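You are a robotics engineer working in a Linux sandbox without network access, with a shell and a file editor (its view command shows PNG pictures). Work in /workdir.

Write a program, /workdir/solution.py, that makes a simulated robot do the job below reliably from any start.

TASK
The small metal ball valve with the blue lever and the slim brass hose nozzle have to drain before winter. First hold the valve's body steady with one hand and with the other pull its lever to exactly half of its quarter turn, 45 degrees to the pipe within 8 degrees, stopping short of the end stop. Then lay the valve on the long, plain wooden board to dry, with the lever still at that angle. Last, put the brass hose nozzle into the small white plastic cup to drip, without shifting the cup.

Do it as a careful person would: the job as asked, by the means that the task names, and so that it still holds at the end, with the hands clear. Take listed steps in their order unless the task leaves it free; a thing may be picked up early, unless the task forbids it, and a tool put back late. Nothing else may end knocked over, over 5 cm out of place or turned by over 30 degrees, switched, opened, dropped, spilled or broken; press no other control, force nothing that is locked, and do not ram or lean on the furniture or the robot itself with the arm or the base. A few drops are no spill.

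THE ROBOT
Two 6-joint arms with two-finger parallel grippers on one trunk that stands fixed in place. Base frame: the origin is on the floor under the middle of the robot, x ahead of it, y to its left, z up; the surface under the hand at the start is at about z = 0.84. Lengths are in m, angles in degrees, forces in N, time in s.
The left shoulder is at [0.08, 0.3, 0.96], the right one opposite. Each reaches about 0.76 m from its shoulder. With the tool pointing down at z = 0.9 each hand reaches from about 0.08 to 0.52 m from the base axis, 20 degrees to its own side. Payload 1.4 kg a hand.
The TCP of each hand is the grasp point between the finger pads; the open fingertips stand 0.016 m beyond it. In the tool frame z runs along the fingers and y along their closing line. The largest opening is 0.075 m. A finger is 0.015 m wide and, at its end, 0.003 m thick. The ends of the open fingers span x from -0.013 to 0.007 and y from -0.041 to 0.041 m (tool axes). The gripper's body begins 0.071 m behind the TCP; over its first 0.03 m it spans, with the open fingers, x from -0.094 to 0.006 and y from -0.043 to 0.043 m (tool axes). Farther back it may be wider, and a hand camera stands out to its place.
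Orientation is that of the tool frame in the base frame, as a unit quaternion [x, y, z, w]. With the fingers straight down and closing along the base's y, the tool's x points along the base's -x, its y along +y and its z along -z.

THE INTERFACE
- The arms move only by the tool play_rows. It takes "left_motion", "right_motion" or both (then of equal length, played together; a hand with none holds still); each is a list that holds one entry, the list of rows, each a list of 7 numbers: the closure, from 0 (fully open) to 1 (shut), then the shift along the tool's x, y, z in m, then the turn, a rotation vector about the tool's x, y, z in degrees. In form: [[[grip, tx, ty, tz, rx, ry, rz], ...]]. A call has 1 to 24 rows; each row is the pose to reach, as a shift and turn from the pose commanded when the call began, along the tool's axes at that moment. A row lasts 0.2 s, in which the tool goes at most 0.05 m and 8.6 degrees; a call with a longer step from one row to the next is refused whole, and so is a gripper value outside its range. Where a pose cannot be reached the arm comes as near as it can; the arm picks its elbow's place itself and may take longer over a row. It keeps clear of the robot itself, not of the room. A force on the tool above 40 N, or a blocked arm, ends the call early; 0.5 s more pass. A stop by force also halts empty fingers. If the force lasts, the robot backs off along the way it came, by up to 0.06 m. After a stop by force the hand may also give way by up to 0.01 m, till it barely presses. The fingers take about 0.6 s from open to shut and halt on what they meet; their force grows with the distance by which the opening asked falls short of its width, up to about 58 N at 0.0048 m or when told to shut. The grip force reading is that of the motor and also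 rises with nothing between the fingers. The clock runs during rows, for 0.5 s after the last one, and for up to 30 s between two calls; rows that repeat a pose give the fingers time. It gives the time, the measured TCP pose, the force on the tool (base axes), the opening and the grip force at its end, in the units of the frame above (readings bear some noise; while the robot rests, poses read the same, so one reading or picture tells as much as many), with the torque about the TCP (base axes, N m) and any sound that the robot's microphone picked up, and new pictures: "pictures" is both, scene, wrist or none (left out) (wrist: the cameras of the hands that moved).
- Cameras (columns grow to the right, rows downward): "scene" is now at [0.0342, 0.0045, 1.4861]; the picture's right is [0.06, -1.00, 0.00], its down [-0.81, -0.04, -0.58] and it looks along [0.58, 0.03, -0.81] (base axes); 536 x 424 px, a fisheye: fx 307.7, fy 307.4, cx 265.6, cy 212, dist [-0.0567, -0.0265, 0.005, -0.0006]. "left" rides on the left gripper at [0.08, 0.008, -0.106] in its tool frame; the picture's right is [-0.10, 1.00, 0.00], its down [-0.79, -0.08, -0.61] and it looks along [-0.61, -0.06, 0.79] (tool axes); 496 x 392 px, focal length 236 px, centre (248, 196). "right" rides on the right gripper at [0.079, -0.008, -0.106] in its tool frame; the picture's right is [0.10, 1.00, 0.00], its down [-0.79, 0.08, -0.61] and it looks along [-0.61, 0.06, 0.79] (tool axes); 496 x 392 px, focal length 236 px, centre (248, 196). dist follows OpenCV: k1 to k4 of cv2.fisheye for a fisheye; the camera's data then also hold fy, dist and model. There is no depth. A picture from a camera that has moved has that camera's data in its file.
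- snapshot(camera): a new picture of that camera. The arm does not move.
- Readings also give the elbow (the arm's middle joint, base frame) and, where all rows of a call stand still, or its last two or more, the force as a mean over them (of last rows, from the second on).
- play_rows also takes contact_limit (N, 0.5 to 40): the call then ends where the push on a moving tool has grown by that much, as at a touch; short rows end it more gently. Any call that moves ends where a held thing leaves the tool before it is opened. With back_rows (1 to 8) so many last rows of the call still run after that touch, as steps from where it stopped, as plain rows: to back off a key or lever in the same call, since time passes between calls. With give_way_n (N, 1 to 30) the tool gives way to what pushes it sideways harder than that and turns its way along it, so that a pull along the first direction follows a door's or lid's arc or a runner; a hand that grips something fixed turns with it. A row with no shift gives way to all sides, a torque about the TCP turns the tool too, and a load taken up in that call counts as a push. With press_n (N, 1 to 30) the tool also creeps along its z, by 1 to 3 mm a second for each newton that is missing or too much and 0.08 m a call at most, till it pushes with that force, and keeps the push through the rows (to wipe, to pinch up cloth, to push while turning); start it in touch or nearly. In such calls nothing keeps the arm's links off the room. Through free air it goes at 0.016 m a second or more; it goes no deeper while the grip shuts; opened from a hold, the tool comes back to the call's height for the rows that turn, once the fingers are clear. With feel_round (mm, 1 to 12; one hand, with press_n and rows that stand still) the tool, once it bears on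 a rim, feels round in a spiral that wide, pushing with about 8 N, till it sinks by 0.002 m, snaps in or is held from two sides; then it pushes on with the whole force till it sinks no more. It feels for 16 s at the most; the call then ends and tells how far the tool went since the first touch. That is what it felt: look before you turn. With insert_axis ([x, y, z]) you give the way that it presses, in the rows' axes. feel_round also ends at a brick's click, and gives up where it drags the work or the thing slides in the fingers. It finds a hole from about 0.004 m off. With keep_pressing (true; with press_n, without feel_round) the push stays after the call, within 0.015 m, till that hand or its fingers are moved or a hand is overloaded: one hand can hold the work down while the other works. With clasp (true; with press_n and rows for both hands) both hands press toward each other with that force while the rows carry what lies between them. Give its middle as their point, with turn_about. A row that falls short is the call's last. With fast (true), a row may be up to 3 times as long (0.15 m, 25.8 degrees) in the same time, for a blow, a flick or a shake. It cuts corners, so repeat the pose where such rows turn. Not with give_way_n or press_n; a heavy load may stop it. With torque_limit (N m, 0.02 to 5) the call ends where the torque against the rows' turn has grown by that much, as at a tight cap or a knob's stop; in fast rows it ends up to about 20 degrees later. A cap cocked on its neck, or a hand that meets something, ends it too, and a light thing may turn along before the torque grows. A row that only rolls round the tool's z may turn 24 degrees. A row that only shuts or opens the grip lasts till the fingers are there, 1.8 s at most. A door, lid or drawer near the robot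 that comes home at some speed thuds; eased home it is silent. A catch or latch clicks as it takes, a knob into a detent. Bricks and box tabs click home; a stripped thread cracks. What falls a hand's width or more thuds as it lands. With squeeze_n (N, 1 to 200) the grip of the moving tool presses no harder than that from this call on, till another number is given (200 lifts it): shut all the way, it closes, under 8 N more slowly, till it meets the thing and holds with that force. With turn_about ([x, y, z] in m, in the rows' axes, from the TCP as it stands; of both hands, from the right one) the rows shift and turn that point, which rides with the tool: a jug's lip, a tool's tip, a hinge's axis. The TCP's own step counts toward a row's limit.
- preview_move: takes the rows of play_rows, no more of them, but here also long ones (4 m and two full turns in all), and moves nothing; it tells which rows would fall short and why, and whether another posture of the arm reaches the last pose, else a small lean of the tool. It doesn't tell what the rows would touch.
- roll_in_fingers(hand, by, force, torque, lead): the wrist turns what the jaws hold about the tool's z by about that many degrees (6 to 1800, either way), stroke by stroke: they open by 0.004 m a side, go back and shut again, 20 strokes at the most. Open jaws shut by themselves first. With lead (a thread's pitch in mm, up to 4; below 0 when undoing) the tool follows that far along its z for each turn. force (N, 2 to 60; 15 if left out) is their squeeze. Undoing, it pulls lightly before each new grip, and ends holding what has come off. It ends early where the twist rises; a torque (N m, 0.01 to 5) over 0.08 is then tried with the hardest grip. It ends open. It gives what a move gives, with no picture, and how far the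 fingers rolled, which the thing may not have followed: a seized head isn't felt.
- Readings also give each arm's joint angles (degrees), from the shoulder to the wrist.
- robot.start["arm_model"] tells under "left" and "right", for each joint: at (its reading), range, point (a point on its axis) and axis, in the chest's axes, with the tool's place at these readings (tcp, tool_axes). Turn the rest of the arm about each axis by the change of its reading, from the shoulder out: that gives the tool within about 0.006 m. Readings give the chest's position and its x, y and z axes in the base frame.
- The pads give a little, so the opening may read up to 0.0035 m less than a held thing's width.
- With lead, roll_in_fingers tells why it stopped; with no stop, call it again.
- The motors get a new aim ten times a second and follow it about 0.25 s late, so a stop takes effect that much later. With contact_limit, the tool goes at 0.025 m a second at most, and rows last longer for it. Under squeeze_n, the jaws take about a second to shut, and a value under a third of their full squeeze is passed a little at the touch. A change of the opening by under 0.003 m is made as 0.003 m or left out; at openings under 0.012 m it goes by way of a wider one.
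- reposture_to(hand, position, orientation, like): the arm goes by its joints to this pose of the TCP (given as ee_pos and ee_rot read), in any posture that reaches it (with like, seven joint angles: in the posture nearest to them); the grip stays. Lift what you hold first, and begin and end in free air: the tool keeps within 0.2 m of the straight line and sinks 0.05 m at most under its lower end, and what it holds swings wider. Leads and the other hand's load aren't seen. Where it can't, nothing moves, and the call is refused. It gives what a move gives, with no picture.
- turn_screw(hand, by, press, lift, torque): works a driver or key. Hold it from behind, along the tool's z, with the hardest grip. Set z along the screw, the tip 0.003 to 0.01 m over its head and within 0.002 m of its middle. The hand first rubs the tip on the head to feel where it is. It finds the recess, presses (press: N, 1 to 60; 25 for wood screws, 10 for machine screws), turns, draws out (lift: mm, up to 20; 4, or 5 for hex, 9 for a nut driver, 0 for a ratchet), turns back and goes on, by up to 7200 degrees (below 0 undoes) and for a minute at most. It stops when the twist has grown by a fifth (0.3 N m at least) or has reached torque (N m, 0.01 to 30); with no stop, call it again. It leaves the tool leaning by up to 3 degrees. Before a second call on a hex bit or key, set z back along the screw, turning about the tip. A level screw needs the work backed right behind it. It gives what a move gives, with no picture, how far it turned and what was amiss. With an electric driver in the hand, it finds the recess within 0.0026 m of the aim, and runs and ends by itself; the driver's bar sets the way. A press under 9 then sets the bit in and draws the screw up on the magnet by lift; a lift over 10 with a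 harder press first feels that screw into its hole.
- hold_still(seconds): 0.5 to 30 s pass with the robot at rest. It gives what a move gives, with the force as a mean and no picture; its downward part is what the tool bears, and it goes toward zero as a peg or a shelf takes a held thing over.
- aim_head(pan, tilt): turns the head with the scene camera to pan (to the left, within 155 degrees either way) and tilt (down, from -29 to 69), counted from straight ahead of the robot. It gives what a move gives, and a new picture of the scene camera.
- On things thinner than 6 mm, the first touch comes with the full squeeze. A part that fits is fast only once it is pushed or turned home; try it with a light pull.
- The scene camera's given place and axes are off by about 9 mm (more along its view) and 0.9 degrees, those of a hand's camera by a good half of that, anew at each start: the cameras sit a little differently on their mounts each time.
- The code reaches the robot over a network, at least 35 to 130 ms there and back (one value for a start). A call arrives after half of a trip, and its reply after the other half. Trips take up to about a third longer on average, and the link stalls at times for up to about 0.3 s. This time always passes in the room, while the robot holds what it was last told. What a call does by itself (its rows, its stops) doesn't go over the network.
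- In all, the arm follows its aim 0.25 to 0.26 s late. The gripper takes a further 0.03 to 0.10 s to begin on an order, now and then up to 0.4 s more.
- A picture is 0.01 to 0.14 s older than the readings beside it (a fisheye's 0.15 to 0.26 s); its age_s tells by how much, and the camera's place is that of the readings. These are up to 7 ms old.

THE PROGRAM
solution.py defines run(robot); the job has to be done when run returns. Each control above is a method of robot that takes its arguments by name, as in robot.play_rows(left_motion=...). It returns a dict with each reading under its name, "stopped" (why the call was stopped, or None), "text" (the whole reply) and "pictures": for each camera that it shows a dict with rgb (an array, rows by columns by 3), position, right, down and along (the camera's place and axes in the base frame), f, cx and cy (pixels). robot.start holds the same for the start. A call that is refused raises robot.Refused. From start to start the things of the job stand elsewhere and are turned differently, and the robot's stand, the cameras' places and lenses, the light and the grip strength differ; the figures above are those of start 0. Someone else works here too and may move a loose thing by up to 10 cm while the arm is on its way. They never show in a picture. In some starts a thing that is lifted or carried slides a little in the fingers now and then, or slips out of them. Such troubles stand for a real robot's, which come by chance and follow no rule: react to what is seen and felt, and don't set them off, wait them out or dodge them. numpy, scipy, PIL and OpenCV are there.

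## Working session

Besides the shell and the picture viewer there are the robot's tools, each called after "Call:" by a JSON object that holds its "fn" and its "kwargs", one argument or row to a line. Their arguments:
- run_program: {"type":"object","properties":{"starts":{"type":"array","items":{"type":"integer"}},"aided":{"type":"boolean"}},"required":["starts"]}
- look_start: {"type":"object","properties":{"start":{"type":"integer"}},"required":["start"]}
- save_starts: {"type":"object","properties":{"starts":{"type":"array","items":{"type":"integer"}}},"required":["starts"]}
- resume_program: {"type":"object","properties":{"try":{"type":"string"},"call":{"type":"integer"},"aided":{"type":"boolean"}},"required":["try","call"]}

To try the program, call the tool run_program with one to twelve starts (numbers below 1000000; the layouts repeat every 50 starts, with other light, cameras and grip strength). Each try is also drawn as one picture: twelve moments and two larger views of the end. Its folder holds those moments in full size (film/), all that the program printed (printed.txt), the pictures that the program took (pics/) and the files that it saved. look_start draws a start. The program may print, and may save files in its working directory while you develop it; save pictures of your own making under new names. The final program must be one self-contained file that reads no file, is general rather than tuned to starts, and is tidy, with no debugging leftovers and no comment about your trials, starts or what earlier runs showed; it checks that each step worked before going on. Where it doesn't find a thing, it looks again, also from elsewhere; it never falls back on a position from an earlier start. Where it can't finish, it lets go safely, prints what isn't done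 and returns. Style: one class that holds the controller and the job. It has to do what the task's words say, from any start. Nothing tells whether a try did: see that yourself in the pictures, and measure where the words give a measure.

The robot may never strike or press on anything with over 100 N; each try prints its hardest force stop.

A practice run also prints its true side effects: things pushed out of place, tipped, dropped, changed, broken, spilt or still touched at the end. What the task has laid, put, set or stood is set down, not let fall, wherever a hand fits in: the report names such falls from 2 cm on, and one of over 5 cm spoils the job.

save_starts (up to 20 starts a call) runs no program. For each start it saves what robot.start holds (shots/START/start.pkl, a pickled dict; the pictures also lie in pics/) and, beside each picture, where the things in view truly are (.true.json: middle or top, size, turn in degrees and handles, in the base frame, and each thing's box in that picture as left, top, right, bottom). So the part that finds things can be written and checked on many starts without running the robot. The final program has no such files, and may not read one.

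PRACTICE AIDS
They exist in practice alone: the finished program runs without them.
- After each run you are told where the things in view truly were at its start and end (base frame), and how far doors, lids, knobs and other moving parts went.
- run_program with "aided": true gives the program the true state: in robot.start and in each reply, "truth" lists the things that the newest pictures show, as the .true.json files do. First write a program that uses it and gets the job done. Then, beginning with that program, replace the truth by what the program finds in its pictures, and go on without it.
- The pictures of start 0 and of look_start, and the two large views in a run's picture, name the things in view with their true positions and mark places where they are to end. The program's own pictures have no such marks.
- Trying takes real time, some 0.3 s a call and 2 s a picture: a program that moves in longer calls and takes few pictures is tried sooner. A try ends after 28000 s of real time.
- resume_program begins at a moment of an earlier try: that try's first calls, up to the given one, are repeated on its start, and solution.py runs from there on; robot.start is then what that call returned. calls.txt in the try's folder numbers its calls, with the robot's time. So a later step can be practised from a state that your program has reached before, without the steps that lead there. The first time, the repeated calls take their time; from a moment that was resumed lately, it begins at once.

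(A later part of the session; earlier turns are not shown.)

```bash
cd /workdir; ls; wc -l src/*; cat src/a_head.py src/b_shapes.py src/c_vision.py
```

```text
dev
pics
runs
shots
solution.py
src
start0
tab.py
truth.py
   73 src/a_head.py
   72 src/b_shapes.py
  165 src/c_vision.py
   87 src/d_arm.py
  664 src/e_job.py
 1061 total
"""Half-close a ball valve, lay it on the board, and stand the hose nozzle in the cup.

Poses are 4 x 4 matrices in metres and angles are degrees; shapes are drawn in millimetres.
Things are found by fitting the outlines of their shapes to the pictures: the head camera
tells roughly where they stand, and the hand cameras guide the last centimetres.
"""
from contextlib import suppress
from functools import lru_cache
from itertools import product
from types import SimpleNamespace

import cv2
import numpy as np
from numpy.linalg import inv, norm
from scipy import ndimage
from scipy.spatial import ConvexHull
from scipy.spatial.transform import Rotation

TABLE = 0.84
BOARD_TOP = TABLE + 0.02
SIDE = {"left": 1.0, "right": -1.0}


# ---------------------------------------------------------------- poses

def frame(place=(0, 0, 0), axes=np.eye(3)):
    """Pose from a place and axes; either may be a stack."""
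    place, axes = np.asarray(place, float), np.asarray(axes, float)
    pose = np.zeros(np.broadcast_shapes(place.shape[:-1], axes.shape[:-2]) + (4, 4))
    pose[..., :3, :3], pose[..., :3, 3], pose[..., 3, 3] = axes, place, 1
    return pose


def shift(x=0.0, y=0.0, z=0.0):
    return frame(np.stack(np.broadcast_arrays(x, y, z), -1))


def turn(axis, angle):
    vectors = np.asarray(angle, float)[..., None] * np.eye(3)["xyz".index(axis)]
    axes = Rotation.from_rotvec(vectors.reshape(-1, 3), degrees=True).as_matrix()
    return frame(axes=axes.reshape(np.shape(angle) + (3, 3)))


def tool(heading, tilt):
    """Hand with its fingers down, then raised by tilt toward the heading."""
    return turn("z", heading) @ turn("y", 180 - np.asarray(tilt))


def apply(pose, points):
    moved = np.atleast_2d(points) @ np.swapaxes(pose[..., :3, :3], -1, -2) + pose[..., None, :3, 3]
    return moved[..., 0, :] if np.ndim(points) == 1 else moved


def rotation_vector(pose):
    return Rotation.from_matrix(pose[:3, :3]).as_rotvec(degrees=True)


def from_vectors(place, rotation):
    return frame(place, Rotation.from_rotvec(rotation, degrees=True).as_matrix())


def bearing(vector):
    return np.degrees(np.arctan2(vector[..., 1], vector[..., 0]))


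def wrap(angle):
    return (angle + 180) % 360 - 180


def grid(*ranges):
    """All combinations of the values, as one flat array for each range."""
    return [g.ravel() for g in np.meshgrid(*ranges, indexing="ij")]


# ---------------------------------------------------------------- shapes

# How the lever and the board differ from what is around them, in Lab colours.
TINT = {"valve": np.float32([0, 0, -1]), "board": np.float32([-1.5, 1.5, 0.7])}


def lathe(*profile, sides=24):
    """Corners of a turned part from (height, radius) pairs."""
    angles = np.arange(sides) * 2 * np.pi / sides
    return np.array([[r * np.cos(a), r * np.sin(a), z] for z, r in profile for a in angles])


def block(xs, ys, zs):
    return np.array(list(product(xs, ys, zs)), float)


def convex_parts(name, lever):
    """Convex parts of a thing, its foot at the origin. The first part bears its colour."""
    if name == "board":
        return [block((-110, 110), (-50, 50), (0, 20))]
    if name == "nozzle":
        return [lathe((14, 10.5), (68, 10.5), (85, 4.5)), lathe((0, 14), (15, 14))]
    if name == "cup":
        return [lathe((0, 35), (60, 36)), lathe((60, 38.7), (66, 38.7)), lathe((65.9, 32), (66.1, 32))]
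    arc = np.radians(np.arange(-90, 91, 15))
    edge = [(15, -8.75), (15, 8.75), *zip(33.75 + 8.75 * np.cos(arc), 8.75 * np.sin(arc))]
    sleeve = np.array([[x, y, z] for x, y in edge for z in (50.7, 53.3)])
    pipe = [lathe((17.5, 15.3), (42.5, 15.3), sides=6), lathe((-17.5, 15.3), (-42.5, 15.3), sides=6),
            lathe((-17.5, 12.5), (-7, 17), (7, 17), (17.5, 12.5)), lathe((-42.6, 7.8), (42.6, 7.8), sides=16)]
    return [apply(turn("z", -lever), sleeve), *(part[:, ::-1] + [0, 0, 17] for part in pipe),
            lathe((30, 6.8), (43.5, 6.8), sides=16), lathe((45.5, 5.5), (51.3, 5.5), sides=12)]


@lru_cache(maxsize=None)
def shape(name, lever=0):
    """Points along all edges of a thing, with what is needed to tell which of them show."""
    parts, rows, planes = convex_parts(name, lever), [], []
    for number, corners in enumerate(parts):
        hull = ConvexHull(corners)
        normals = hull.equations[:, :3]
        planes.append(np.unique(hull.equations.round(5), axis=0) * [1, 1, 1, 0.001])
        for face, side in product(range(len(normals)), range(3)):
            other = hull.neighbors[face, side]
            if other > face and normals[face] @ normals[other] < 0.9995:
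                a, b = corners[np.delete(hull.simplices[face], side)]
                length = norm(b - a)
                count = max(1, round(length / (6 if name == "board" else 2.5)))
                rows += [[*(a + (k + 0.5) / count * (b - a)) / 1000, *(b - a) / length,
                          *normals[face], *normals[other], length / count, number] for k in range(count)]
    rows, corners = np.array(rows), np.vstack(parts) / 1000
    coloured = rows[rows[:, 13] == 0, :3]
    core = (coloured[::len(coloured) // 16] + coloured.mean(0)) / 2
    if name == "board":
        core = block(np.linspace(-95, 95, 9), (-36, -12, 12, 36), (20,)) / 1000
    return dict(name=name, points=rows[:, :3], along=rows[:, 3:6], normals=(rows[:, 6:9], rows[:, 9:12]),
                length=rows[:, 12], tinted=(rows[:, 13] == 0) & (name in TINT), planes=planes, core=core,
                corners=corners, middle=(corners.min(0) + corners.max(0)) / 2,
                size=norm(corners.max(0) - corners.min(0)))



def rolled(angle):
    """The valve, rolled about its pipe."""
    return shift(z=0.017) @ turn("x", angle) @ shift(z=-0.017)


def fallen(name, lever):
    """The ways in which a thing lies after a fall."""
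    if name == "valve":
        return list(rolled([-107, 103, 70] if lever > 10 else [-105, 105]))
    return [shift(-0.042, 0, 0.016) @ turn("y", 98)] if name == "nozzle" else []

# ---------------------------------------------------------------- pictures

# How far a fit may stray from its guess: along and about the base's x, y and z.
FLAT = (0.01, 0.01, 0.003, 1, 1, 10)
LOOSE = (0.015, 0.015, 0.015, 4, 4, 8)
TIGHT = (0.003, 0.003, 0.003, 3, 3, 3)


def camera_pose(picture):
    axes = np.column_stack([picture["right"], picture["down"], picture["along"]])
    return frame(picture["position"], Rotation.from_matrix(axes).as_matrix())


def prepare(picture):
    """Adds the camera's pose and, for each thing, how well each pixel has its colour."""
    rgb = picture["rgb"].astype(np.float32) / 255
    lab, smooth = cv2.cvtColor(rgb, cv2.COLOR_RGB2Lab), cv2.GaussianBlur(rgb, (0, 0), 0.7)
    red, blue = smooth[..., 0], smooth[..., 2]
    warmth = (red - blue) / (red + blue + 0.04)
    warmth -= np.percentile(warmth[red > 0.25], 25).clip(-0.08, 0.08)
    pattern = norm(cv2.morphologyEx(cv2.blur(lab, (3, 3)), cv2.MORPH_GRADIENT, np.ones((5, 5))), axis=-1)
    colours = dict(valve=(-warmth - 0.03) / 0.08, nozzle=(warmth - 0.4) / 0.25,
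                   cup=np.minimum(2.2 - abs(warmth - 0.03) / 0.06, red / 0.15 - 1),
                   board=np.minimum.reduce([warmth / 0.04 - 1, red / 0.15 - 2, 2 - pattern / 8]))
    if "dist" not in picture:  # a hand camera often sees the lever edge-on
        colours["valve"] = colours["valve"].clip(0.7)
    return dict(picture, pose=camera_pose(picture), lab=lab, slopes={}, free=np.ones_like(red),
                colour={name: match.clip(0, 1) for name, match in colours.items()})


def only_changes(picture, earlier):
    """The picture, with the colours of the valve and the nozzle only near what has changed since."""
    now, then = (np.log(cv2.GaussianBlur(np.float32(p["rgb"]), (0, 0), 1) + 20) for p in (picture, earlier))
    then += np.median((now - then)[then.min(-1) > 4.4], axis=0)
    around = np.ones((5, 5))
    change = norm(now - now.clip(cv2.erode(then, around), cv2.dilate(then, around)), axis=-1)
    near = ndimage.maximum_filter((change / 0.15 - 1).clip(0, 1), 15)
    return dict(picture, colour=dict(valve=near, nozzle=near * picture["colour"]["nozzle"]))


def project(picture, points):
    """Pixels of points that are given in the camera's frame."""
    flat = points[..., :2] / np.maximum(points[..., 2:], 1e-3)
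    if "dist" in picture:
        radius = np.maximum(norm(flat, axis=-1, keepdims=True), 1e-9)
        angle = np.arctan(radius)
        flat = flat * angle * np.polyval([*picture["dist"][::-1], 1], angle ** 2) / radius
    return flat * [picture["f"], picture.get("fy", picture["f"])] + [picture["cx"] - 0.5, picture["cy"] - 0.5]


def sample(image, pixels):
    table = pixels.reshape(-1, pixels.shape[-2], 2).astype(np.float32)
    return cv2.remap(image, table, None, cv2.INTER_LINEAR).reshape(pixels.shape[:-1] + image.shape[2:])


def outline(picture, model, pose):
    """Edge points that show at this pose (camera frame): place, pixel, outward normal, tinted, weight."""
    eye = inv(pose)[:3, 3]
    first, second = (((eye - model["points"]) * normal).sum(1) > 0 for normal in model["normals"])
    crease = (model["normals"][0] * model["normals"][1]).sum(1) < 0.7
    shown = np.flatnonzero((first != second) | (crease & first & ~model["tinted"]))
    for planes in model["planes"]:
        points = model["points"][shown]
        height = points @ planes[:, :3].T + planes[:, 3] + 0.0003
        rate = (eye - points) @ planes[:, :3].T + 1e-12
        enters = np.where(rate < 0, -height / rate, 0).max(1)
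        leaves = np.where(rate >= 0, -height / rate, 1).min(1)
        shown = shown[enters >= leaves]
    points, tinted = model["points"][shown], model["tinted"][shown]
    pixels, ahead, outside = (project(picture, apply(pose, points + 0.001 * step))
                              for step in (0, model["along"][shown], sum(model["normals"])[shown]))
    length = norm(ahead - pixels, axis=1) + 1e-9
    normals = (ahead - pixels)[:, ::-1] * [1, -1] / length[:, None]
    normals *= np.where(((outside - pixels) * normals).sum(1) < 0, -1, 1)[:, None]
    return points, pixels, normals, tinted, length * model["length"][shown] * np.where(tinted, 2.5, 1)


def edge_evidence(picture, model, pixels, normals, tinted, blur=0.7):
    """Strength of the picture's edges across the normals, and how surely (0 to 1) they run that way."""
    if blur not in picture["slopes"]:
        smooth = cv2.GaussianBlur(picture["lab"], (0, 0), blur)
        picture["slopes"][blur] = [cv2.Sobel(smooth, -1, k, 1 - k, scale=(blur + 0.7) / 11.2) for k in (1, 0)]
    gx, gy = (sample(slope, pixels) for slope in picture["slopes"][blur])
    nx, ny = np.float32(normals[:, :1]), np.float32(normals[:, 1:])
    tint = TINT.get(model["name"], np.zeros(3))
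    across, along = (np.where(tinted, -g @ tint, np.sqrt(np.einsum("...k,...k", g, g)))
                     for g in (gx * nx + gy * ny, gx * ny - gy * nx))
    across = np.maximum(across, 0) * sample(picture["free"], pixels)
    return across, across ** 2 / (across ** 2 + 4 * along ** 2 + 9)


def match(picture, model, pose, moves=np.zeros((1, 3)), blur=0.7):
    """How well (0 to 1) the picture shows the thing at this pose (camera frame) after each move."""
    points, _, normals, tinted, weight = outline(picture, model, pose)
    if len(moves) > 1:
        every = slice(None, None, len(points) // 60 + 1)
        points, normals, tinted, weight = points[every], normals[every], tinted[every], weight[every]
    pixels = project(picture, apply(pose, points) + moves[:, None])
    seen = np.maximum(sample(picture["free"], pixels) @ weight, 0.6 * weight.sum())
    edges = edge_evidence(picture, model, pixels, normals, tinted, blur)[1] @ weight / seen
    core = project(picture, apply(pose, model["core"]) + moves[:, None])
    free = sample(picture["free"], core)
    colour = ((sample(picture["colour"][model["name"]], core) * free).sum(1) + 1) / (free.sum(1) + 2)
    return edges * np.minimum(1, 0.1 + colour)


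def refine(picture, model, pose, prior, spread, reaches):
    """Draws a pose (camera frame) onto the picture's edges, within a spread (base axes) about the prior."""
    axes = np.kron(np.eye(2), (picture["pose"] @ prior)[:3, :3])
    stiffness = axes.T @ np.diag(np.r_[spread[:3], np.radians(spread[3:])] ** -2) @ axes
    middle = model["middle"]
    for reach in reaches:
        points, pixels, normals, tinted, weight = outline(picture, model, pose)
        steps = np.linspace(-2 * reach, 2 * reach, 25)
        strength, sure = edge_evidence(picture, model, pixels + steps[:, None, None] * normals, normals, tinted)
        peak = (strength[1:-1] >= strength[:-2]) & (strength[1:-1] > strength[2:])
        appeal = np.sqrt(strength) * sure * np.exp(-0.5 * (steps / reach) ** 2)[:, None]
        best, each = (appeal[1:-1] * peak).argmax(0) + 1, np.arange(len(points))
        low, top, high = (strength[best + k, each] for k in (-1, 0, 1))
        between = np.clip(0.5 * (low - high) / np.minimum(low - 2 * top + high, -1e-6), -0.5, 0.5)
        miss = steps[best] + (steps[1] - steps[0]) * between
        weight = weight * sure[best, each] * peak[best - 1, each] / 12
        nudges = [*np.eye(3), *(np.cross(axis, points - middle) for axis in np.eye(3))]
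        slope = np.stack([((project(picture, apply(pose, points + 1e-4 * nudge)) - pixels) * normals).sum(1)
                          for nudge in nudges], 1) * 1e4
        drift = inv(prior) @ pose
        drift = np.r_[apply(drift, middle) - middle, np.radians(rotation_vector(drift))]
        change = np.zeros(6)
        for _ in range(5):
            trust = weight / ((reach / 2) ** 2 + (miss - slope @ change) ** 2)
            change = np.linalg.solve(slope.T @ (slope * trust[:, None]) + stiffness,
                                     slope.T @ (trust * miss) - stiffness @ drift)
        pose = pose @ from_vectors(middle + change[:3], np.degrees(change[3:])) @ frame(-middle)
    return pose


def search(picture, model, poses, reach, spread, keep=6):
    """Best match and pose (base frame) of a thing within reach of any of the poses, along the table."""
    view = inv(picture["pose"])
    pixel = norm(apply(view @ poses[0], model["middle"])) / picture["f"]
    step = max(1.5 * pixel, model["size"] / 30)
    blur = round(max(0.7, 0.6 * step / pixel), 1)
    span = np.arange(-int(reach / step), int(reach / step) + 1) * step
    moves = np.column_stack(grid(span, span, [0]))
    found = []
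    for pose in poses:
        scores = match(picture, model, view @ pose, moves @ view[:3, :3].T, blur).reshape(len(span), -1)
        peaks = np.flatnonzero(scores == ndimage.maximum_filter(scores, 5))
        found += [(scores.flat[k], frame(moves[k]) @ pose) for k in peaks]
    reaches = np.geomspace(2.5 * blur, 1.2, 6)
    fits = [refine(picture, model, view @ pose, view @ pose, spread, reaches)
            for _, pose in sorted(found, key=lambda pair: -pair[0])[:keep]]
    score, pose = max(((match(picture, model, fit)[0], fit) for fit in fits), key=lambda pair: pair[0])
    return score, picture["pose"] @ pose


def search_table(picture, model, rests, support):
    """Best match and pose of a thing anywhere on the table, resting in one of the given ways."""
    x, y = grid(np.arange(0.35, 0.85, 0.08), np.arange(-0.4, 0.41, 0.08))
    cells = shift(x, y, support(model["name"], x, y))
    colour = ndimage.maximum_filter(cv2.blur(picture["colour"][model["name"]], (3, 3)), 45)
    likely = sample(colour, project(picture, apply(inv(picture["pose"]) @ cells, model["middle"]))) > 0.5
    poses = [cell @ rest for cell in cells[likely] for rest in rests]
    return search(picture, model, poses, 0.044, FLAT, keep=12) if poses else (0.0, None)
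```

```bash
cd /workdir; cat src/d_arm.py; sed -n 1,330p src/e_job.py
```

```text
# ---------------------------------------------------------------- arm and hand

LIMITS = np.array([[-140, 140], [-88, 118], [2, 175], [-88, 88], [-88, 88], [-118, 118]])
UPPER_ARM, FOREARM, WRIST, CRANK = 0.264, 0.2522, 0.074, 13.75
FLANGE = np.array([0.044, 0, 0.1663])
FINGERTIPS = np.array([[0.0049, -0.0396, 0.016], [0.0049, 0.0396, 0.016]])
WIDEST = 0.075


def shoulder(hand):
    return np.array([0.06, 0.3 * SIDE[hand], 0.96])


def joints_for(hand, poses):
    """Joint angles for tool poses, and the reach that is left over."""
    x, z = poses[..., :3, 0], poses[..., :3, 2]
    wrist = apply(poses, -FLANGE) - shoulder(hand)
    azimuth = np.radians(bearing(wrist))
    out = np.stack([np.cos(azimuth), np.sin(azimuth), 0 * azimuth], -1)
    swing = np.arcsin((z * np.cross([0, 0, 1], out)).sum(-1).clip(-1, 1))
    pitch = np.arctan2((z * out).sum(-1), z[..., 2]) % (2 * np.pi)
    ahead = norm(wrist[..., :2], axis=-1) - 0.02 - WRIST * np.sin(pitch)
    above = wrist[..., 2] - WRIST * np.cos(pitch)
    span = np.hypot(ahead, above)
    bend = np.arccos(((span ** 2 - UPPER_ARM ** 2 - FOREARM ** 2) / (2 * UPPER_ARM * FOREARM)).clip(-1, 1))
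    lift = np.arctan2(ahead, above) - np.arctan2(FOREARM * np.sin(bend), UPPER_ARM + FOREARM * np.cos(bend))
    elbow = bend + np.radians(CRANK)
    unrolled = out * np.cos(pitch)[..., None] - np.sin(pitch)[..., None] * [0, 0, 1]
    roll = np.arctan2((x * np.cross(z, unrolled)).sum(-1), (x * unrolled).sum(-1))
    angles = np.stack([azimuth, lift, elbow, pitch - lift - elbow, swing, roll], -1)
    return np.degrees(angles), UPPER_ARM + FOREARM - span


def poses_for(hand, angles):
    azimuth, lift, elbow, nod, swing, roll = angles.T
    return (frame(shoulder(hand)) @ turn("z", azimuth) @ shift(x=0.02) @ turn("y", lift) @ shift(z=UPPER_ARM)
            @ turn("y", elbow - CRANK) @ shift(z=FOREARM) @ turn("y", nod + CRANK) @ shift(z=WRIST)
            @ turn("x", -swing) @ turn("z", roll) @ frame(FLANGE))


def hand_parts(opening):
    """Points all over the hand (tool frame): both fingers, the body, the wrist and the camera."""
    finger = np.array([[x, 500 * opening + y, 16 - back]
                       for back in np.linspace(0, 87, 7) for y in (0, 3 + 0.22 * back)
                       for x in np.linspace(-10 - 0.95 * back, 7, 2 + int(back / 20))])
    body = block(np.linspace(-94, 6, 6), np.linspace(-52, 52, 6), (-75, -105))
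    wrist = lathe(*((z, 38) for z in range(-250, -120, 30)), sides=10) - [44, 0, 0]
    camera = np.vstack([block((70, 85, 100), (-22, 0, 22), (-128, -97)), block((25, 48), (-10, 10), (-112,))])
    return [part / 1000 for part in (finger, finger * [1, -1, 1], body, wrist, camera)]


def distance_to(name, pose, points):
    """Distance of points from a box or cylinder around a thing."""
    model = shape(name)
    half = model["corners"].max(0) - model["middle"]
    x, y, z = np.moveaxis(abs(apply(inv(pose), points) - model["middle"]), -1, 0)
    sides = [np.hypot(x, y) - half[0]] if name in ("cup", "nozzle") else [x - half[0], y - half[1]]
    beyond = np.stack([*sides, z - half[2]])
    return norm(beyond.clip(0), axis=0) + beyond.max(0).clip(None, 0)


def strain(room):
    """Cost that is 0 with a full margin (room 1) and grows steeply as the margin runs out."""
    return (1 - room).clip(0) ** 2 + 10 * (0.15 - room).clip(0)


def camera_offset(picture, camera):
    """How far a hand's camera sits from its given place, judged by the dark tips of the open fingers.

    None where they do not stand out against a bright ground.
    """
    across = []
    for u, v in project(picture, apply(inv(camera), FINGERTIPS)).round().astype(int):
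        patch = picture["lab"][v - 22:v + 45, u - 40:u + 41, 0]
        ground = np.median(patch[:10])
        patch = cv2.resize(patch, None, fx=4, fy=4, interpolation=cv2.INTER_CUBIC)
        dark, _ = ndimage.label(patch < ground / 2 + 7.5)
        rows, columns = np.nonzero(dark == np.bincount(dark[-8:].ravel(), minlength=2)[1:].argmax() + 1)
        if ground < 55 or not len(rows) or rows.min() < 8:
            return None
        apex = columns[rows < rows.min() + 8].mean() + 0.5
        ray = camera[:3, :3] @ [apex / 4 + u - 40 - picture["cx"], rows.min() / 4 + v - 22 - picture["cy"], picture["f"]]
        across.append(np.eye(3) - np.outer(ray, ray) / (ray @ ray))
    place = np.linalg.solve(sum(across), sum(a @ tip for a, tip in zip(across, FINGERTIPS)))
    offset = place - camera[:3, 3]
    return offset if norm(offset) < 0.02 and norm(across[0] @ (FINGERTIPS[0] - place)) < 0.0015 else None


# ---------------------------------------------------------------- the job

LEVER_GOAL = 45
PINCH = shift(0.032, 0, 0.065) @ tool(0, -64)      # the hand on the lever, in the lever's frame
HEAD_AIMS = ((0, 42), (14, 36), (-14, 48), (0, 30))
SURE = {"valve": 0.36, "board": 0.33, "nozzle": 0.4, "cup": 0.42}
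DETOUR = 3.0                                       # cost of setting a thing down to take it anew
HOPELESS = 30.0


class Job:
    """Controller and job. A step that goes wrong raises RuntimeError and is tried again."""

    def __init__(self, robot):
        self.robot, self.reading = robot, robot.start
        self.closure = dict.fromkeys(SIDE, 0.0)
        self.mount = {hand: inv(self.pose(hand)) @ camera_pose(robot.start["pictures"][hand]) for hand in SIDE}
        self.mount_error = dict.fromkeys(SIDE, np.zeros(3))
        self.head_error = None                         # how far the head camera misplaces things
        self.first_overview = self.overview = None     # the head camera's pictures of the table
        self.things = {}                               # name -> pose of what stands free
        self.load = None                               # the grasp by which a thing is held
        self.entry_costs = {}
        self.lever = 0
        self.mishaps = 0

    # ------------------------------------------------------------ moving

    def pose(self, hand):
        axes = Rotation.from_quat(self.reading[hand + "_ee_rot"]).as_matrix()
        return frame(self.reading[hand + "_ee_pos"], axes)

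    def width(self, hand):
        return self.reading[hand + "_gripper_width"]

    def holds(self, hand):
        return self.load is not None and self.load.hand == hand

    def play(self, hand, path):
        """Plays one row for each pose. Rows count from the measured pose, which makes up for the sag."""
        origin = self.pose(hand)
        for first in range(0, len(path), 24):
            steps = inv(origin) @ path[first:first + 24]
            rows = [[self.closure[hand], *step[:3, 3].tolist(), *rotation_vector(step).tolist()] for step in steps]
            self.reading = self.robot.play_rows(**{hand + "_motion": [rows]})
            origin = origin @ steps[-1]
            if self.load and self.width(self.load.hand) < self.load.width - 0.005:
                raise RuntimeError(f"the {self.load.name} slipped")
            if self.reading["stopped"]:
                raise RuntimeError(f"a move was stopped: {self.reading['stopped']}")

    def glide(self, hand, goal, step=0.015):
        """Moves in a straight line."""
        start = self.pose(hand)
        change = inv(start) @ goal
        place, rotation = change[:3, 3], rotation_vector(change)
        count = int(max(norm(place) / step, norm(rotation) / 5)) + 1
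        self.play(hand, np.array([start @ from_vectors(place * k, rotation * k)
                                  for k in np.arange(1, count + 1) / count]))

    def settle(self, hand, goal, within=0.002):
        """Glides to a pose and works off what the joints' friction leaves over."""
        for _ in range(4):
            miss = inv(self.pose(hand)) @ goal
            square = norm(rotation_vector(miss)) < 2.5
            if square and norm(miss[:3, 3]) < within:
                return
            self.glide(hand, self.pose(hand) @ frame(miss[:3, 3]) if square else goal)

    def travel(self, hand, goal):
        """Goes to a pose by the joints, over the lowest arch that keeps clear of everything."""
        start, routes = self.pose(hand), []
        for rise in (0, 0.03, 0.06, 0.1, 0.14):
            top = min(start[2, 3], goal[2, 3]) + rise
            corners = np.array([start, *(shift(z=max(0, top - end[2, 3])) @ end for end in (start, goal)), goal])
            angles = joints_for(hand, corners)[0]
            angles[1:3] = angles[1:3].clip(LIMITS[:, 0] + 4, LIMITS[:, 1] - 4)
            path = poses_for(hand, np.vstack([np.linspace(a, b, 80) for a, b in zip(angles, angles[1:])]))
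            gone = norm(path[::4, :3, 3] - start[:3, 3], axis=1)
            left = norm(path[::4, :3, 3] - goal[:3, 3], axis=1)
            gaps = self.clearance(hand, path[::4], self.width(hand))
            wanted = np.minimum(gaps[0] + gone / 2, gaps[-1] + left / 2).clip(None, 0.035)
            routes.append(((wanted - gaps).max() + rise / 20, path))
        path = min(routes, key=lambda route: route[0])[1]
        steps = inv(path[:-1]) @ path[1:]
        turns = np.degrees(Rotation.from_matrix(steps[:, :3, :3]).magnitude())
        pace = 0.022 if self.holds(hand) else 0.032
        rows = np.r_[0, np.cumsum(np.maximum(norm(steps[:, :3, 3], axis=1) / pace, turns / 5.5))]
        eased = np.linspace(0, 1, int(rows[-1] * 1.1) + 4)[1:]
        eased -= np.sin(2 * np.pi * eased) / 25
        self.play(hand, path[np.interp(eased * rows[-1], rows, np.arange(len(path))).round().astype(int)])

    def grip(self, hand, opening):
        self.closure[hand] = float(np.clip(1 - opening / WIDEST, 0, 1))
        self.play(hand, np.array([self.pose(hand)] * 4))

    def park(self, hand):
        """Takes the hand out of the head camera's view; a load stays above the place it came from."""
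        home = shift(z=0.08) @ self.load.origin if self.holds(hand) else shift(0.33, 0.36 * SIDE[hand], 1.03) @ tool(0, 10)
        if norm((self.pose(hand) - home)[:3, 3]) > 0.03:
            self.travel(hand, home)

    def lower(self, goal):
        """Lowers the load to about the hand's goal, until something bears it.

        The joints' friction also halts the hand, so the higher it halts, the longer it is pushed on.
        """
        hand, lag = self.load.hand, 0.0
        height = self.pose(hand)[2, 3] - goal[2, 3]
        while lag < min(0.005 + 1.5 * max(0, height + 0.003), 0.045):
            if height < -0.03:
                raise RuntimeError(f"nothing is there to bear the {self.load.name}")
            step = max(0.005, height / 2)
            self.glide(hand, frame(goal[:3, 3] + [0, 0, height - step], self.pose(hand)[:3, :3]), step=0.004)
            sunk = height - (self.pose(hand)[2, 3] - goal[2, 3])
            height, lag = height - sunk, lag + step - sunk if sunk < 0.6 * step else 0.0

    # ------------------------------------------------------------ seeing

    def model(self, name):
        return shape(name, self.lever if name == "valve" else 0)

    def middle(self, name, pose):
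        return apply(pose, self.model(name)["middle"])

    def look(self, camera, subject=None):
        """A new picture, with the hands blanked out, and their load unless it is the subject."""
        picture = prepare(self.robot.snapshot(camera=camera)["pictures"][camera])
        if camera in SIDE:
            picture["tool"] = picture["pose"] @ inv(self.mount[camera])
            picture["pose"] = picture["tool"] @ frame(self.mount_error[camera]) @ self.mount[camera]
            front = np.array([[7, 0, 15], [7, 2, 15], [7, 0, -70], [7, 30, -70]]) / 1000
            front[:, 1] += self.width(camera) / 2
            covers = [apply(picture["tool"], front * [1, side, 1]) for side in (-1, 1)]
        else:
            if self.head_error is not None:
                picture["pose"][:3, 3] -= self.head_error
            covers = [apply(self.pose(hand), part) for hand in SIDE for part in hand_parts(self.width(hand))]
        if self.load and self.load.name != subject:
            covers.append(apply(self.pose(self.load.hand) @ self.load.hold, self.model(self.load.name)["corners"]))
        for cover in covers:
            pixels = project(picture, apply(inv(picture["pose"]), cover)).round().astype(np.int32)
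            cv2.fillConvexPoly(picture["free"], cv2.convexHull(pixels), 0)
        return picture

    def calibrate(self):
        """Finds each hand camera's true place from where it sees the fingertips, in two pictures that agree."""
        for hand, side in SIDE.items():
            offsets, self.closure[hand] = [], 0.0
            for y, heading, tilt in ((0.22, 20, 10), (0.17, 25, 0), (0.25, 0, 15), (0.12, 30, 5), (0.2, 0, 35)):
                self.travel(hand, shift(0.4, y * side, 1.01) @ tool(-heading * side, tilt))
                offset = camera_offset(self.look(hand), self.mount[hand])
                if offset is None:
                    continue
                offsets.append(offset)
                agreeing = [other for other in offsets if norm(other - offset) < 0.0015]
                self.mount_error[hand] = np.median(agreeing if len(agreeing) > 1 else offsets, axis=0)
                if len(agreeing) > 1:
                    break
            self.park(hand)

    def support(self, name, x, y):
        """Height of what bears a thing at this place."""
        if name not in ("valve", "nozzle") or "board" not in self.things:
            return TABLE + 0 * x
        inside = distance_to("board", self.things["board"], shift(x, y, TABLE + 0.01)[..., :3, 3]) < 0
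        return np.where(inside, BOARD_TOP, TABLE)

    def rests(self, name, upset=False):
        """The ways in which a thing may rest at the origin: upright, or upset by a mishap."""
        if upset:
            return [turn("z", yaw) @ way for way in fallen(name, self.lever) for yaw in range(0, 360, 15) if self.mishaps]
        return list(turn("z", {"valve": range(0, 360, 15), "board": range(0, 180, 6)}.get(name, [0])))

    def grounded(self, name, seen):
        """The pose at rest that comes nearest to one that was seen."""
        way = max([np.eye(4), *fallen(name, self.lever)], key=lambda way: way[2, :3] @ seen[2, :3])
        axis = 2 if name == "nozzle" and way[2, 2] < 0.5 else 0
        pose = turn("z", bearing(seen[:3, axis])) @ way
        place = self.middle(name, seen)
        return shift(*(place - self.middle(name, pose))[:2], self.support(name, *place[:2])) @ pose

    def survey(self, *names):
        """Finds things with the head camera, looking again with other aims until it is sure."""
        for hand in SIDE:
            self.park(hand)
        self.entry_costs.clear()
        best = {name: 0.0 for name in names if not self.load or name != self.load.name}
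        for aim in HEAD_AIMS:
            doubtful = [name for name in best if best[name] < SURE[name]]
            if not doubtful:
                return
            self.reading = self.robot.aim_head(pan=aim[0], tilt=aim[1])
            picture = self.look("scene")
            if aim == HEAD_AIMS[0]:
                self.overview, self.first_overview = picture, self.first_overview or picture
            for name in doubtful:
                found = [search_table(picture, self.model(name), self.rests(name), self.support)]
                if aim == HEAD_AIMS[0] and self.rests(name, upset=True):
                    altered = only_changes(picture, self.first_overview)
                    found.append(search_table(altered, self.model(name), self.rests(name, upset=True), self.support))
                score, pose = max(found, key=lambda pair: pair[0])
                if score > best[name]:
                    best[name], self.things[name] = score, self.grounded(name, pose)
        for name, score in best.items():
            if score < 0.6 * SURE[name]:
                raise RuntimeError(f"the {name} is not in sight")

    def sight(self, picture, name, guesses, reach=0.015, spread=LOOSE, least=0.28):
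        """Pose of a thing near a guess, or near the best of several."""
        guesses = [shift(z=z * spread[2]) @ guess for guess in np.reshape(guesses, (-1, 4, 4)) for z in (-0.8, 0, 0.8)]
        score, pose = search(picture, self.model(name), guesses, reach, spread, keep=5 + len(guesses) // 8)
        if score < least:
            raise RuntimeError(f"the {name} is not where it was")
        return pose

    def find(self, hand, name, reach):
        """Pose of a thing that rests near its known place in any way, from the hand's camera."""
        x, y, _ = self.middle(name, self.things[name])
        rests = self.rests(name) + self.rests(name, upset=True)
        return self.sight(self.look(hand), name, shift(x, y, self.support(name, x, y)) @ rests, reach)

    def view(self, hand, name, heading):
        """Looks at a thing from a safe height with a hand's camera and puts its place right."""
        place = self.middle(name, self.things[name])
        outward = bearing(place - shoulder(hand))
        back, tilt, share = grid(np.arange(0.07, 0.22, 0.02), (20, 28, 36), (1, 0.5, 0))
        headings = turn("z", outward + share * wrap(heading - outward))
        views = shift(*place[:2], TABLE + 0.145) @ headings @ shift(x=-back) @ tool(0, tilt)
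        cost = self.burden(hand, views[:, None], WIDEST) + 5 * back + tilt / 100 - share / 5
        self.travel(hand, views[cost.argmin()])
        seen = self.find(hand, name, 0.06)
        if self.head_error is None:
            if norm((place - self.middle(name, seen))[:2]) > 0.02:  # it may have been moved meanwhile
                self.survey(name)
            self.head_error = (self.middle(name, self.things[name]) - self.middle(name, seen)) * [1, 1, 0]
            self.things = {other: frame(-self.head_error) @ pose for other, pose in self.things.items()}
        self.things[name] = self.grounded(name, seen)

    def confirm(self, name):
        """Makes sure with the head camera that nobody has moved the board or the cup."""
        picture, model = self.look("scene"), self.model(name)
        here = search(picture, model, [self.things[name]], 0.012, FLAT)[0]
        elsewhere = search_table(picture, model, self.rests(name), self.support)[0]
        if elsewhere > max(1.4 * here, 0.7 * SURE[name]):
            raise RuntimeError(f"the {name} is not where it was")

    def nozzle_in_cup(self):
        """Whether the head camera sees brass in the cup's mouth."""
        self.survey("cup")
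        picture = self.overview
        mouth = np.vstack([lathe((66, radius)) for radius in range(4, 28, 3)]) / 1000
        pixels = project(picture, apply(inv(picture["pose"]) @ self.things["cup"], mouth))
        return (sample(picture["colour"]["nozzle"], pixels) > 0.3).mean() > 0.06

    # ------------------------------------------------------------ planning

    def clearance(self, hand, poses, opening, skip=()):
        """Least distance, at each pose, of the hand and its load from the table and the things."""
        cloud = np.vstack(hand_parts(opening))
        if self.holds(hand):
            cloud = np.vstack([cloud, apply(self.load.hold, self.model(self.load.name)["points"][::25])])
        points = apply(poses, cloud)
        heights = points[..., 2] - TABLE
        if skip:  # the fingers have to come near the table to take or leave a thing
            heights = heights + 0.02 * (norm(cloud, axis=1) < 0.085)
        gaps = [distance_to(name, pose, points) for name, pose in self.things.items() if name not in skip]
        return np.minimum.reduce([heights, *gaps]).min(-1)

    def burden(self, hand, moves, opening, skip=()):
        """Cost of each sequence of poses, by how near it comes to the arm's limits and to things."""
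        angles, spare = joints_for(hand, moves)
        room = np.minimum(angles - LIMITS[:, 0], LIMITS[:, 1] - angles).min(-1)
        cost = strain(room.min(-1) / 14) + strain(spare.min(-1) / 0.02)
        usable = cost < 8
        if usable.any():
            cost[usable] += 2 * strain(self.clearance(hand, moves[usable], opening, skip).min(-1) / 0.025)
        return np.where(usable, cost, cost + HOPELESS)

    def valve_grasps(self, valve):
        """Grasps of the valve's hexagons, the holds once the jaws have squared it up, and their costs."""
        roll = np.degrees(np.arctan2(valve[2, 1], valve[2, 2]))
        flat = np.clip(60 * round(roll / 60), -120, 60)
        bank = np.clip(roll - flat, -30, 30)
        end, slant, tilt = grid((-1, 1), range(-35, 36, 5), range(16, 53, 4))
        places = shift(0.031 * end, 0, 0.021 + abs(bank) / 6000)
        grasps = valve @ rolled(bank - roll) @ places @ tool(90 + 90 * end + slant, tilt)
        holds = inv(rolled(-flat) @ places @ tool(90 + 90 * end, tilt))
        cost = (slant / 30) ** 4 + abs(slant) / 100 + ((tilt - 38) / 40) ** 2
        if self.lever > 10:  # the lever stands in the way of these
            cost += HOPELESS * ((end > 0) | (abs(slant) > 20))
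        return grasps, holds, rolled(flat), cost, np.where(end < 0, 0, DETOUR)

    def nozzle_grasps(self, hand, nozzle):
        """Grasps of the standing or lying nozzle, the holds that they give, and their costs."""
        if nozzle[2, 2] > 0.5:
            tilt, heading = grid(range(30, 71, 5), range(-90, 91, 10))
            grasps = frame(apply(nozzle, [0, 0, 0.063])) @ tool(heading, tilt)
            rest, cost = np.eye(4), ((tilt - 50) / 40) ** 2
        else:
            tilt, heading = grid(range(-35, 51, 5), (0, 180))
            places = (nozzle @ shift(z=np.where((tilt < -10) & (heading == 0), 0.063, 0.04)))[:, :3, 3]
            places[:, 2] = nozzle[2, 3] + 0.002
            grasps = frame(places) @ tool(bearing(nozzle[:3, 2]) + heading, tilt)
            rest, cost = fallen("nozzle", 0)[0], (tilt.clip(0) / 60) ** 2
        holds = inv(grasps) @ nozzle
        slopes = np.degrees(np.arctan2(-holds[:, 0, 2], -holds[:, 2, 2])).round()
        for slope in slopes[(slopes > 0) & (slopes < 85)]:
            if (hand, slope) not in self.entry_costs:
                self.entry_costs[hand, slope] = self.choose_entry(hand, inv(shift(z=0.063) @ tool(0, slope)))[0]
        onward = np.array([self.entry_costs.get((hand, slope), np.inf) for slope in slopes])
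        return grasps, holds, rest, cost, onward.clip(None, DETOUR)

    def choose_grasp(self, name, pose):
        """The best grasp of a thing at this pose. It is direct if the job can go on from it."""
        options = []
        for hand in ("right",) if name == "valve" else SIDE:
            found = self.valve_grasps(pose) if name == "valve" else self.nozzle_grasps(hand, pose)
            grasps, holds, rest, extra, onward = found
            moves = np.stack([grasps, grasps @ shift(z=-0.045), shift(z=0.025) @ grasps], 1)
            for opening in (WIDEST, 0.052) if pose[2, 2] > 0.5 else (0.046,):
                cost = self.burden(hand, moves, opening, skip=(name,)) + extra + onward
                if opening < WIDEST:
                    cost += 0.3 + 3 * extra
                k = cost.argmin()
                options.append(SimpleNamespace(name=name, hand=hand, cost=cost[k], pose=inv(pose) @ grasps[k],
                                               opening=opening, hold=holds[k], rest=rest, direct=onward[k] < DETOUR))
        return min(options, key=lambda option: option.cost)
```

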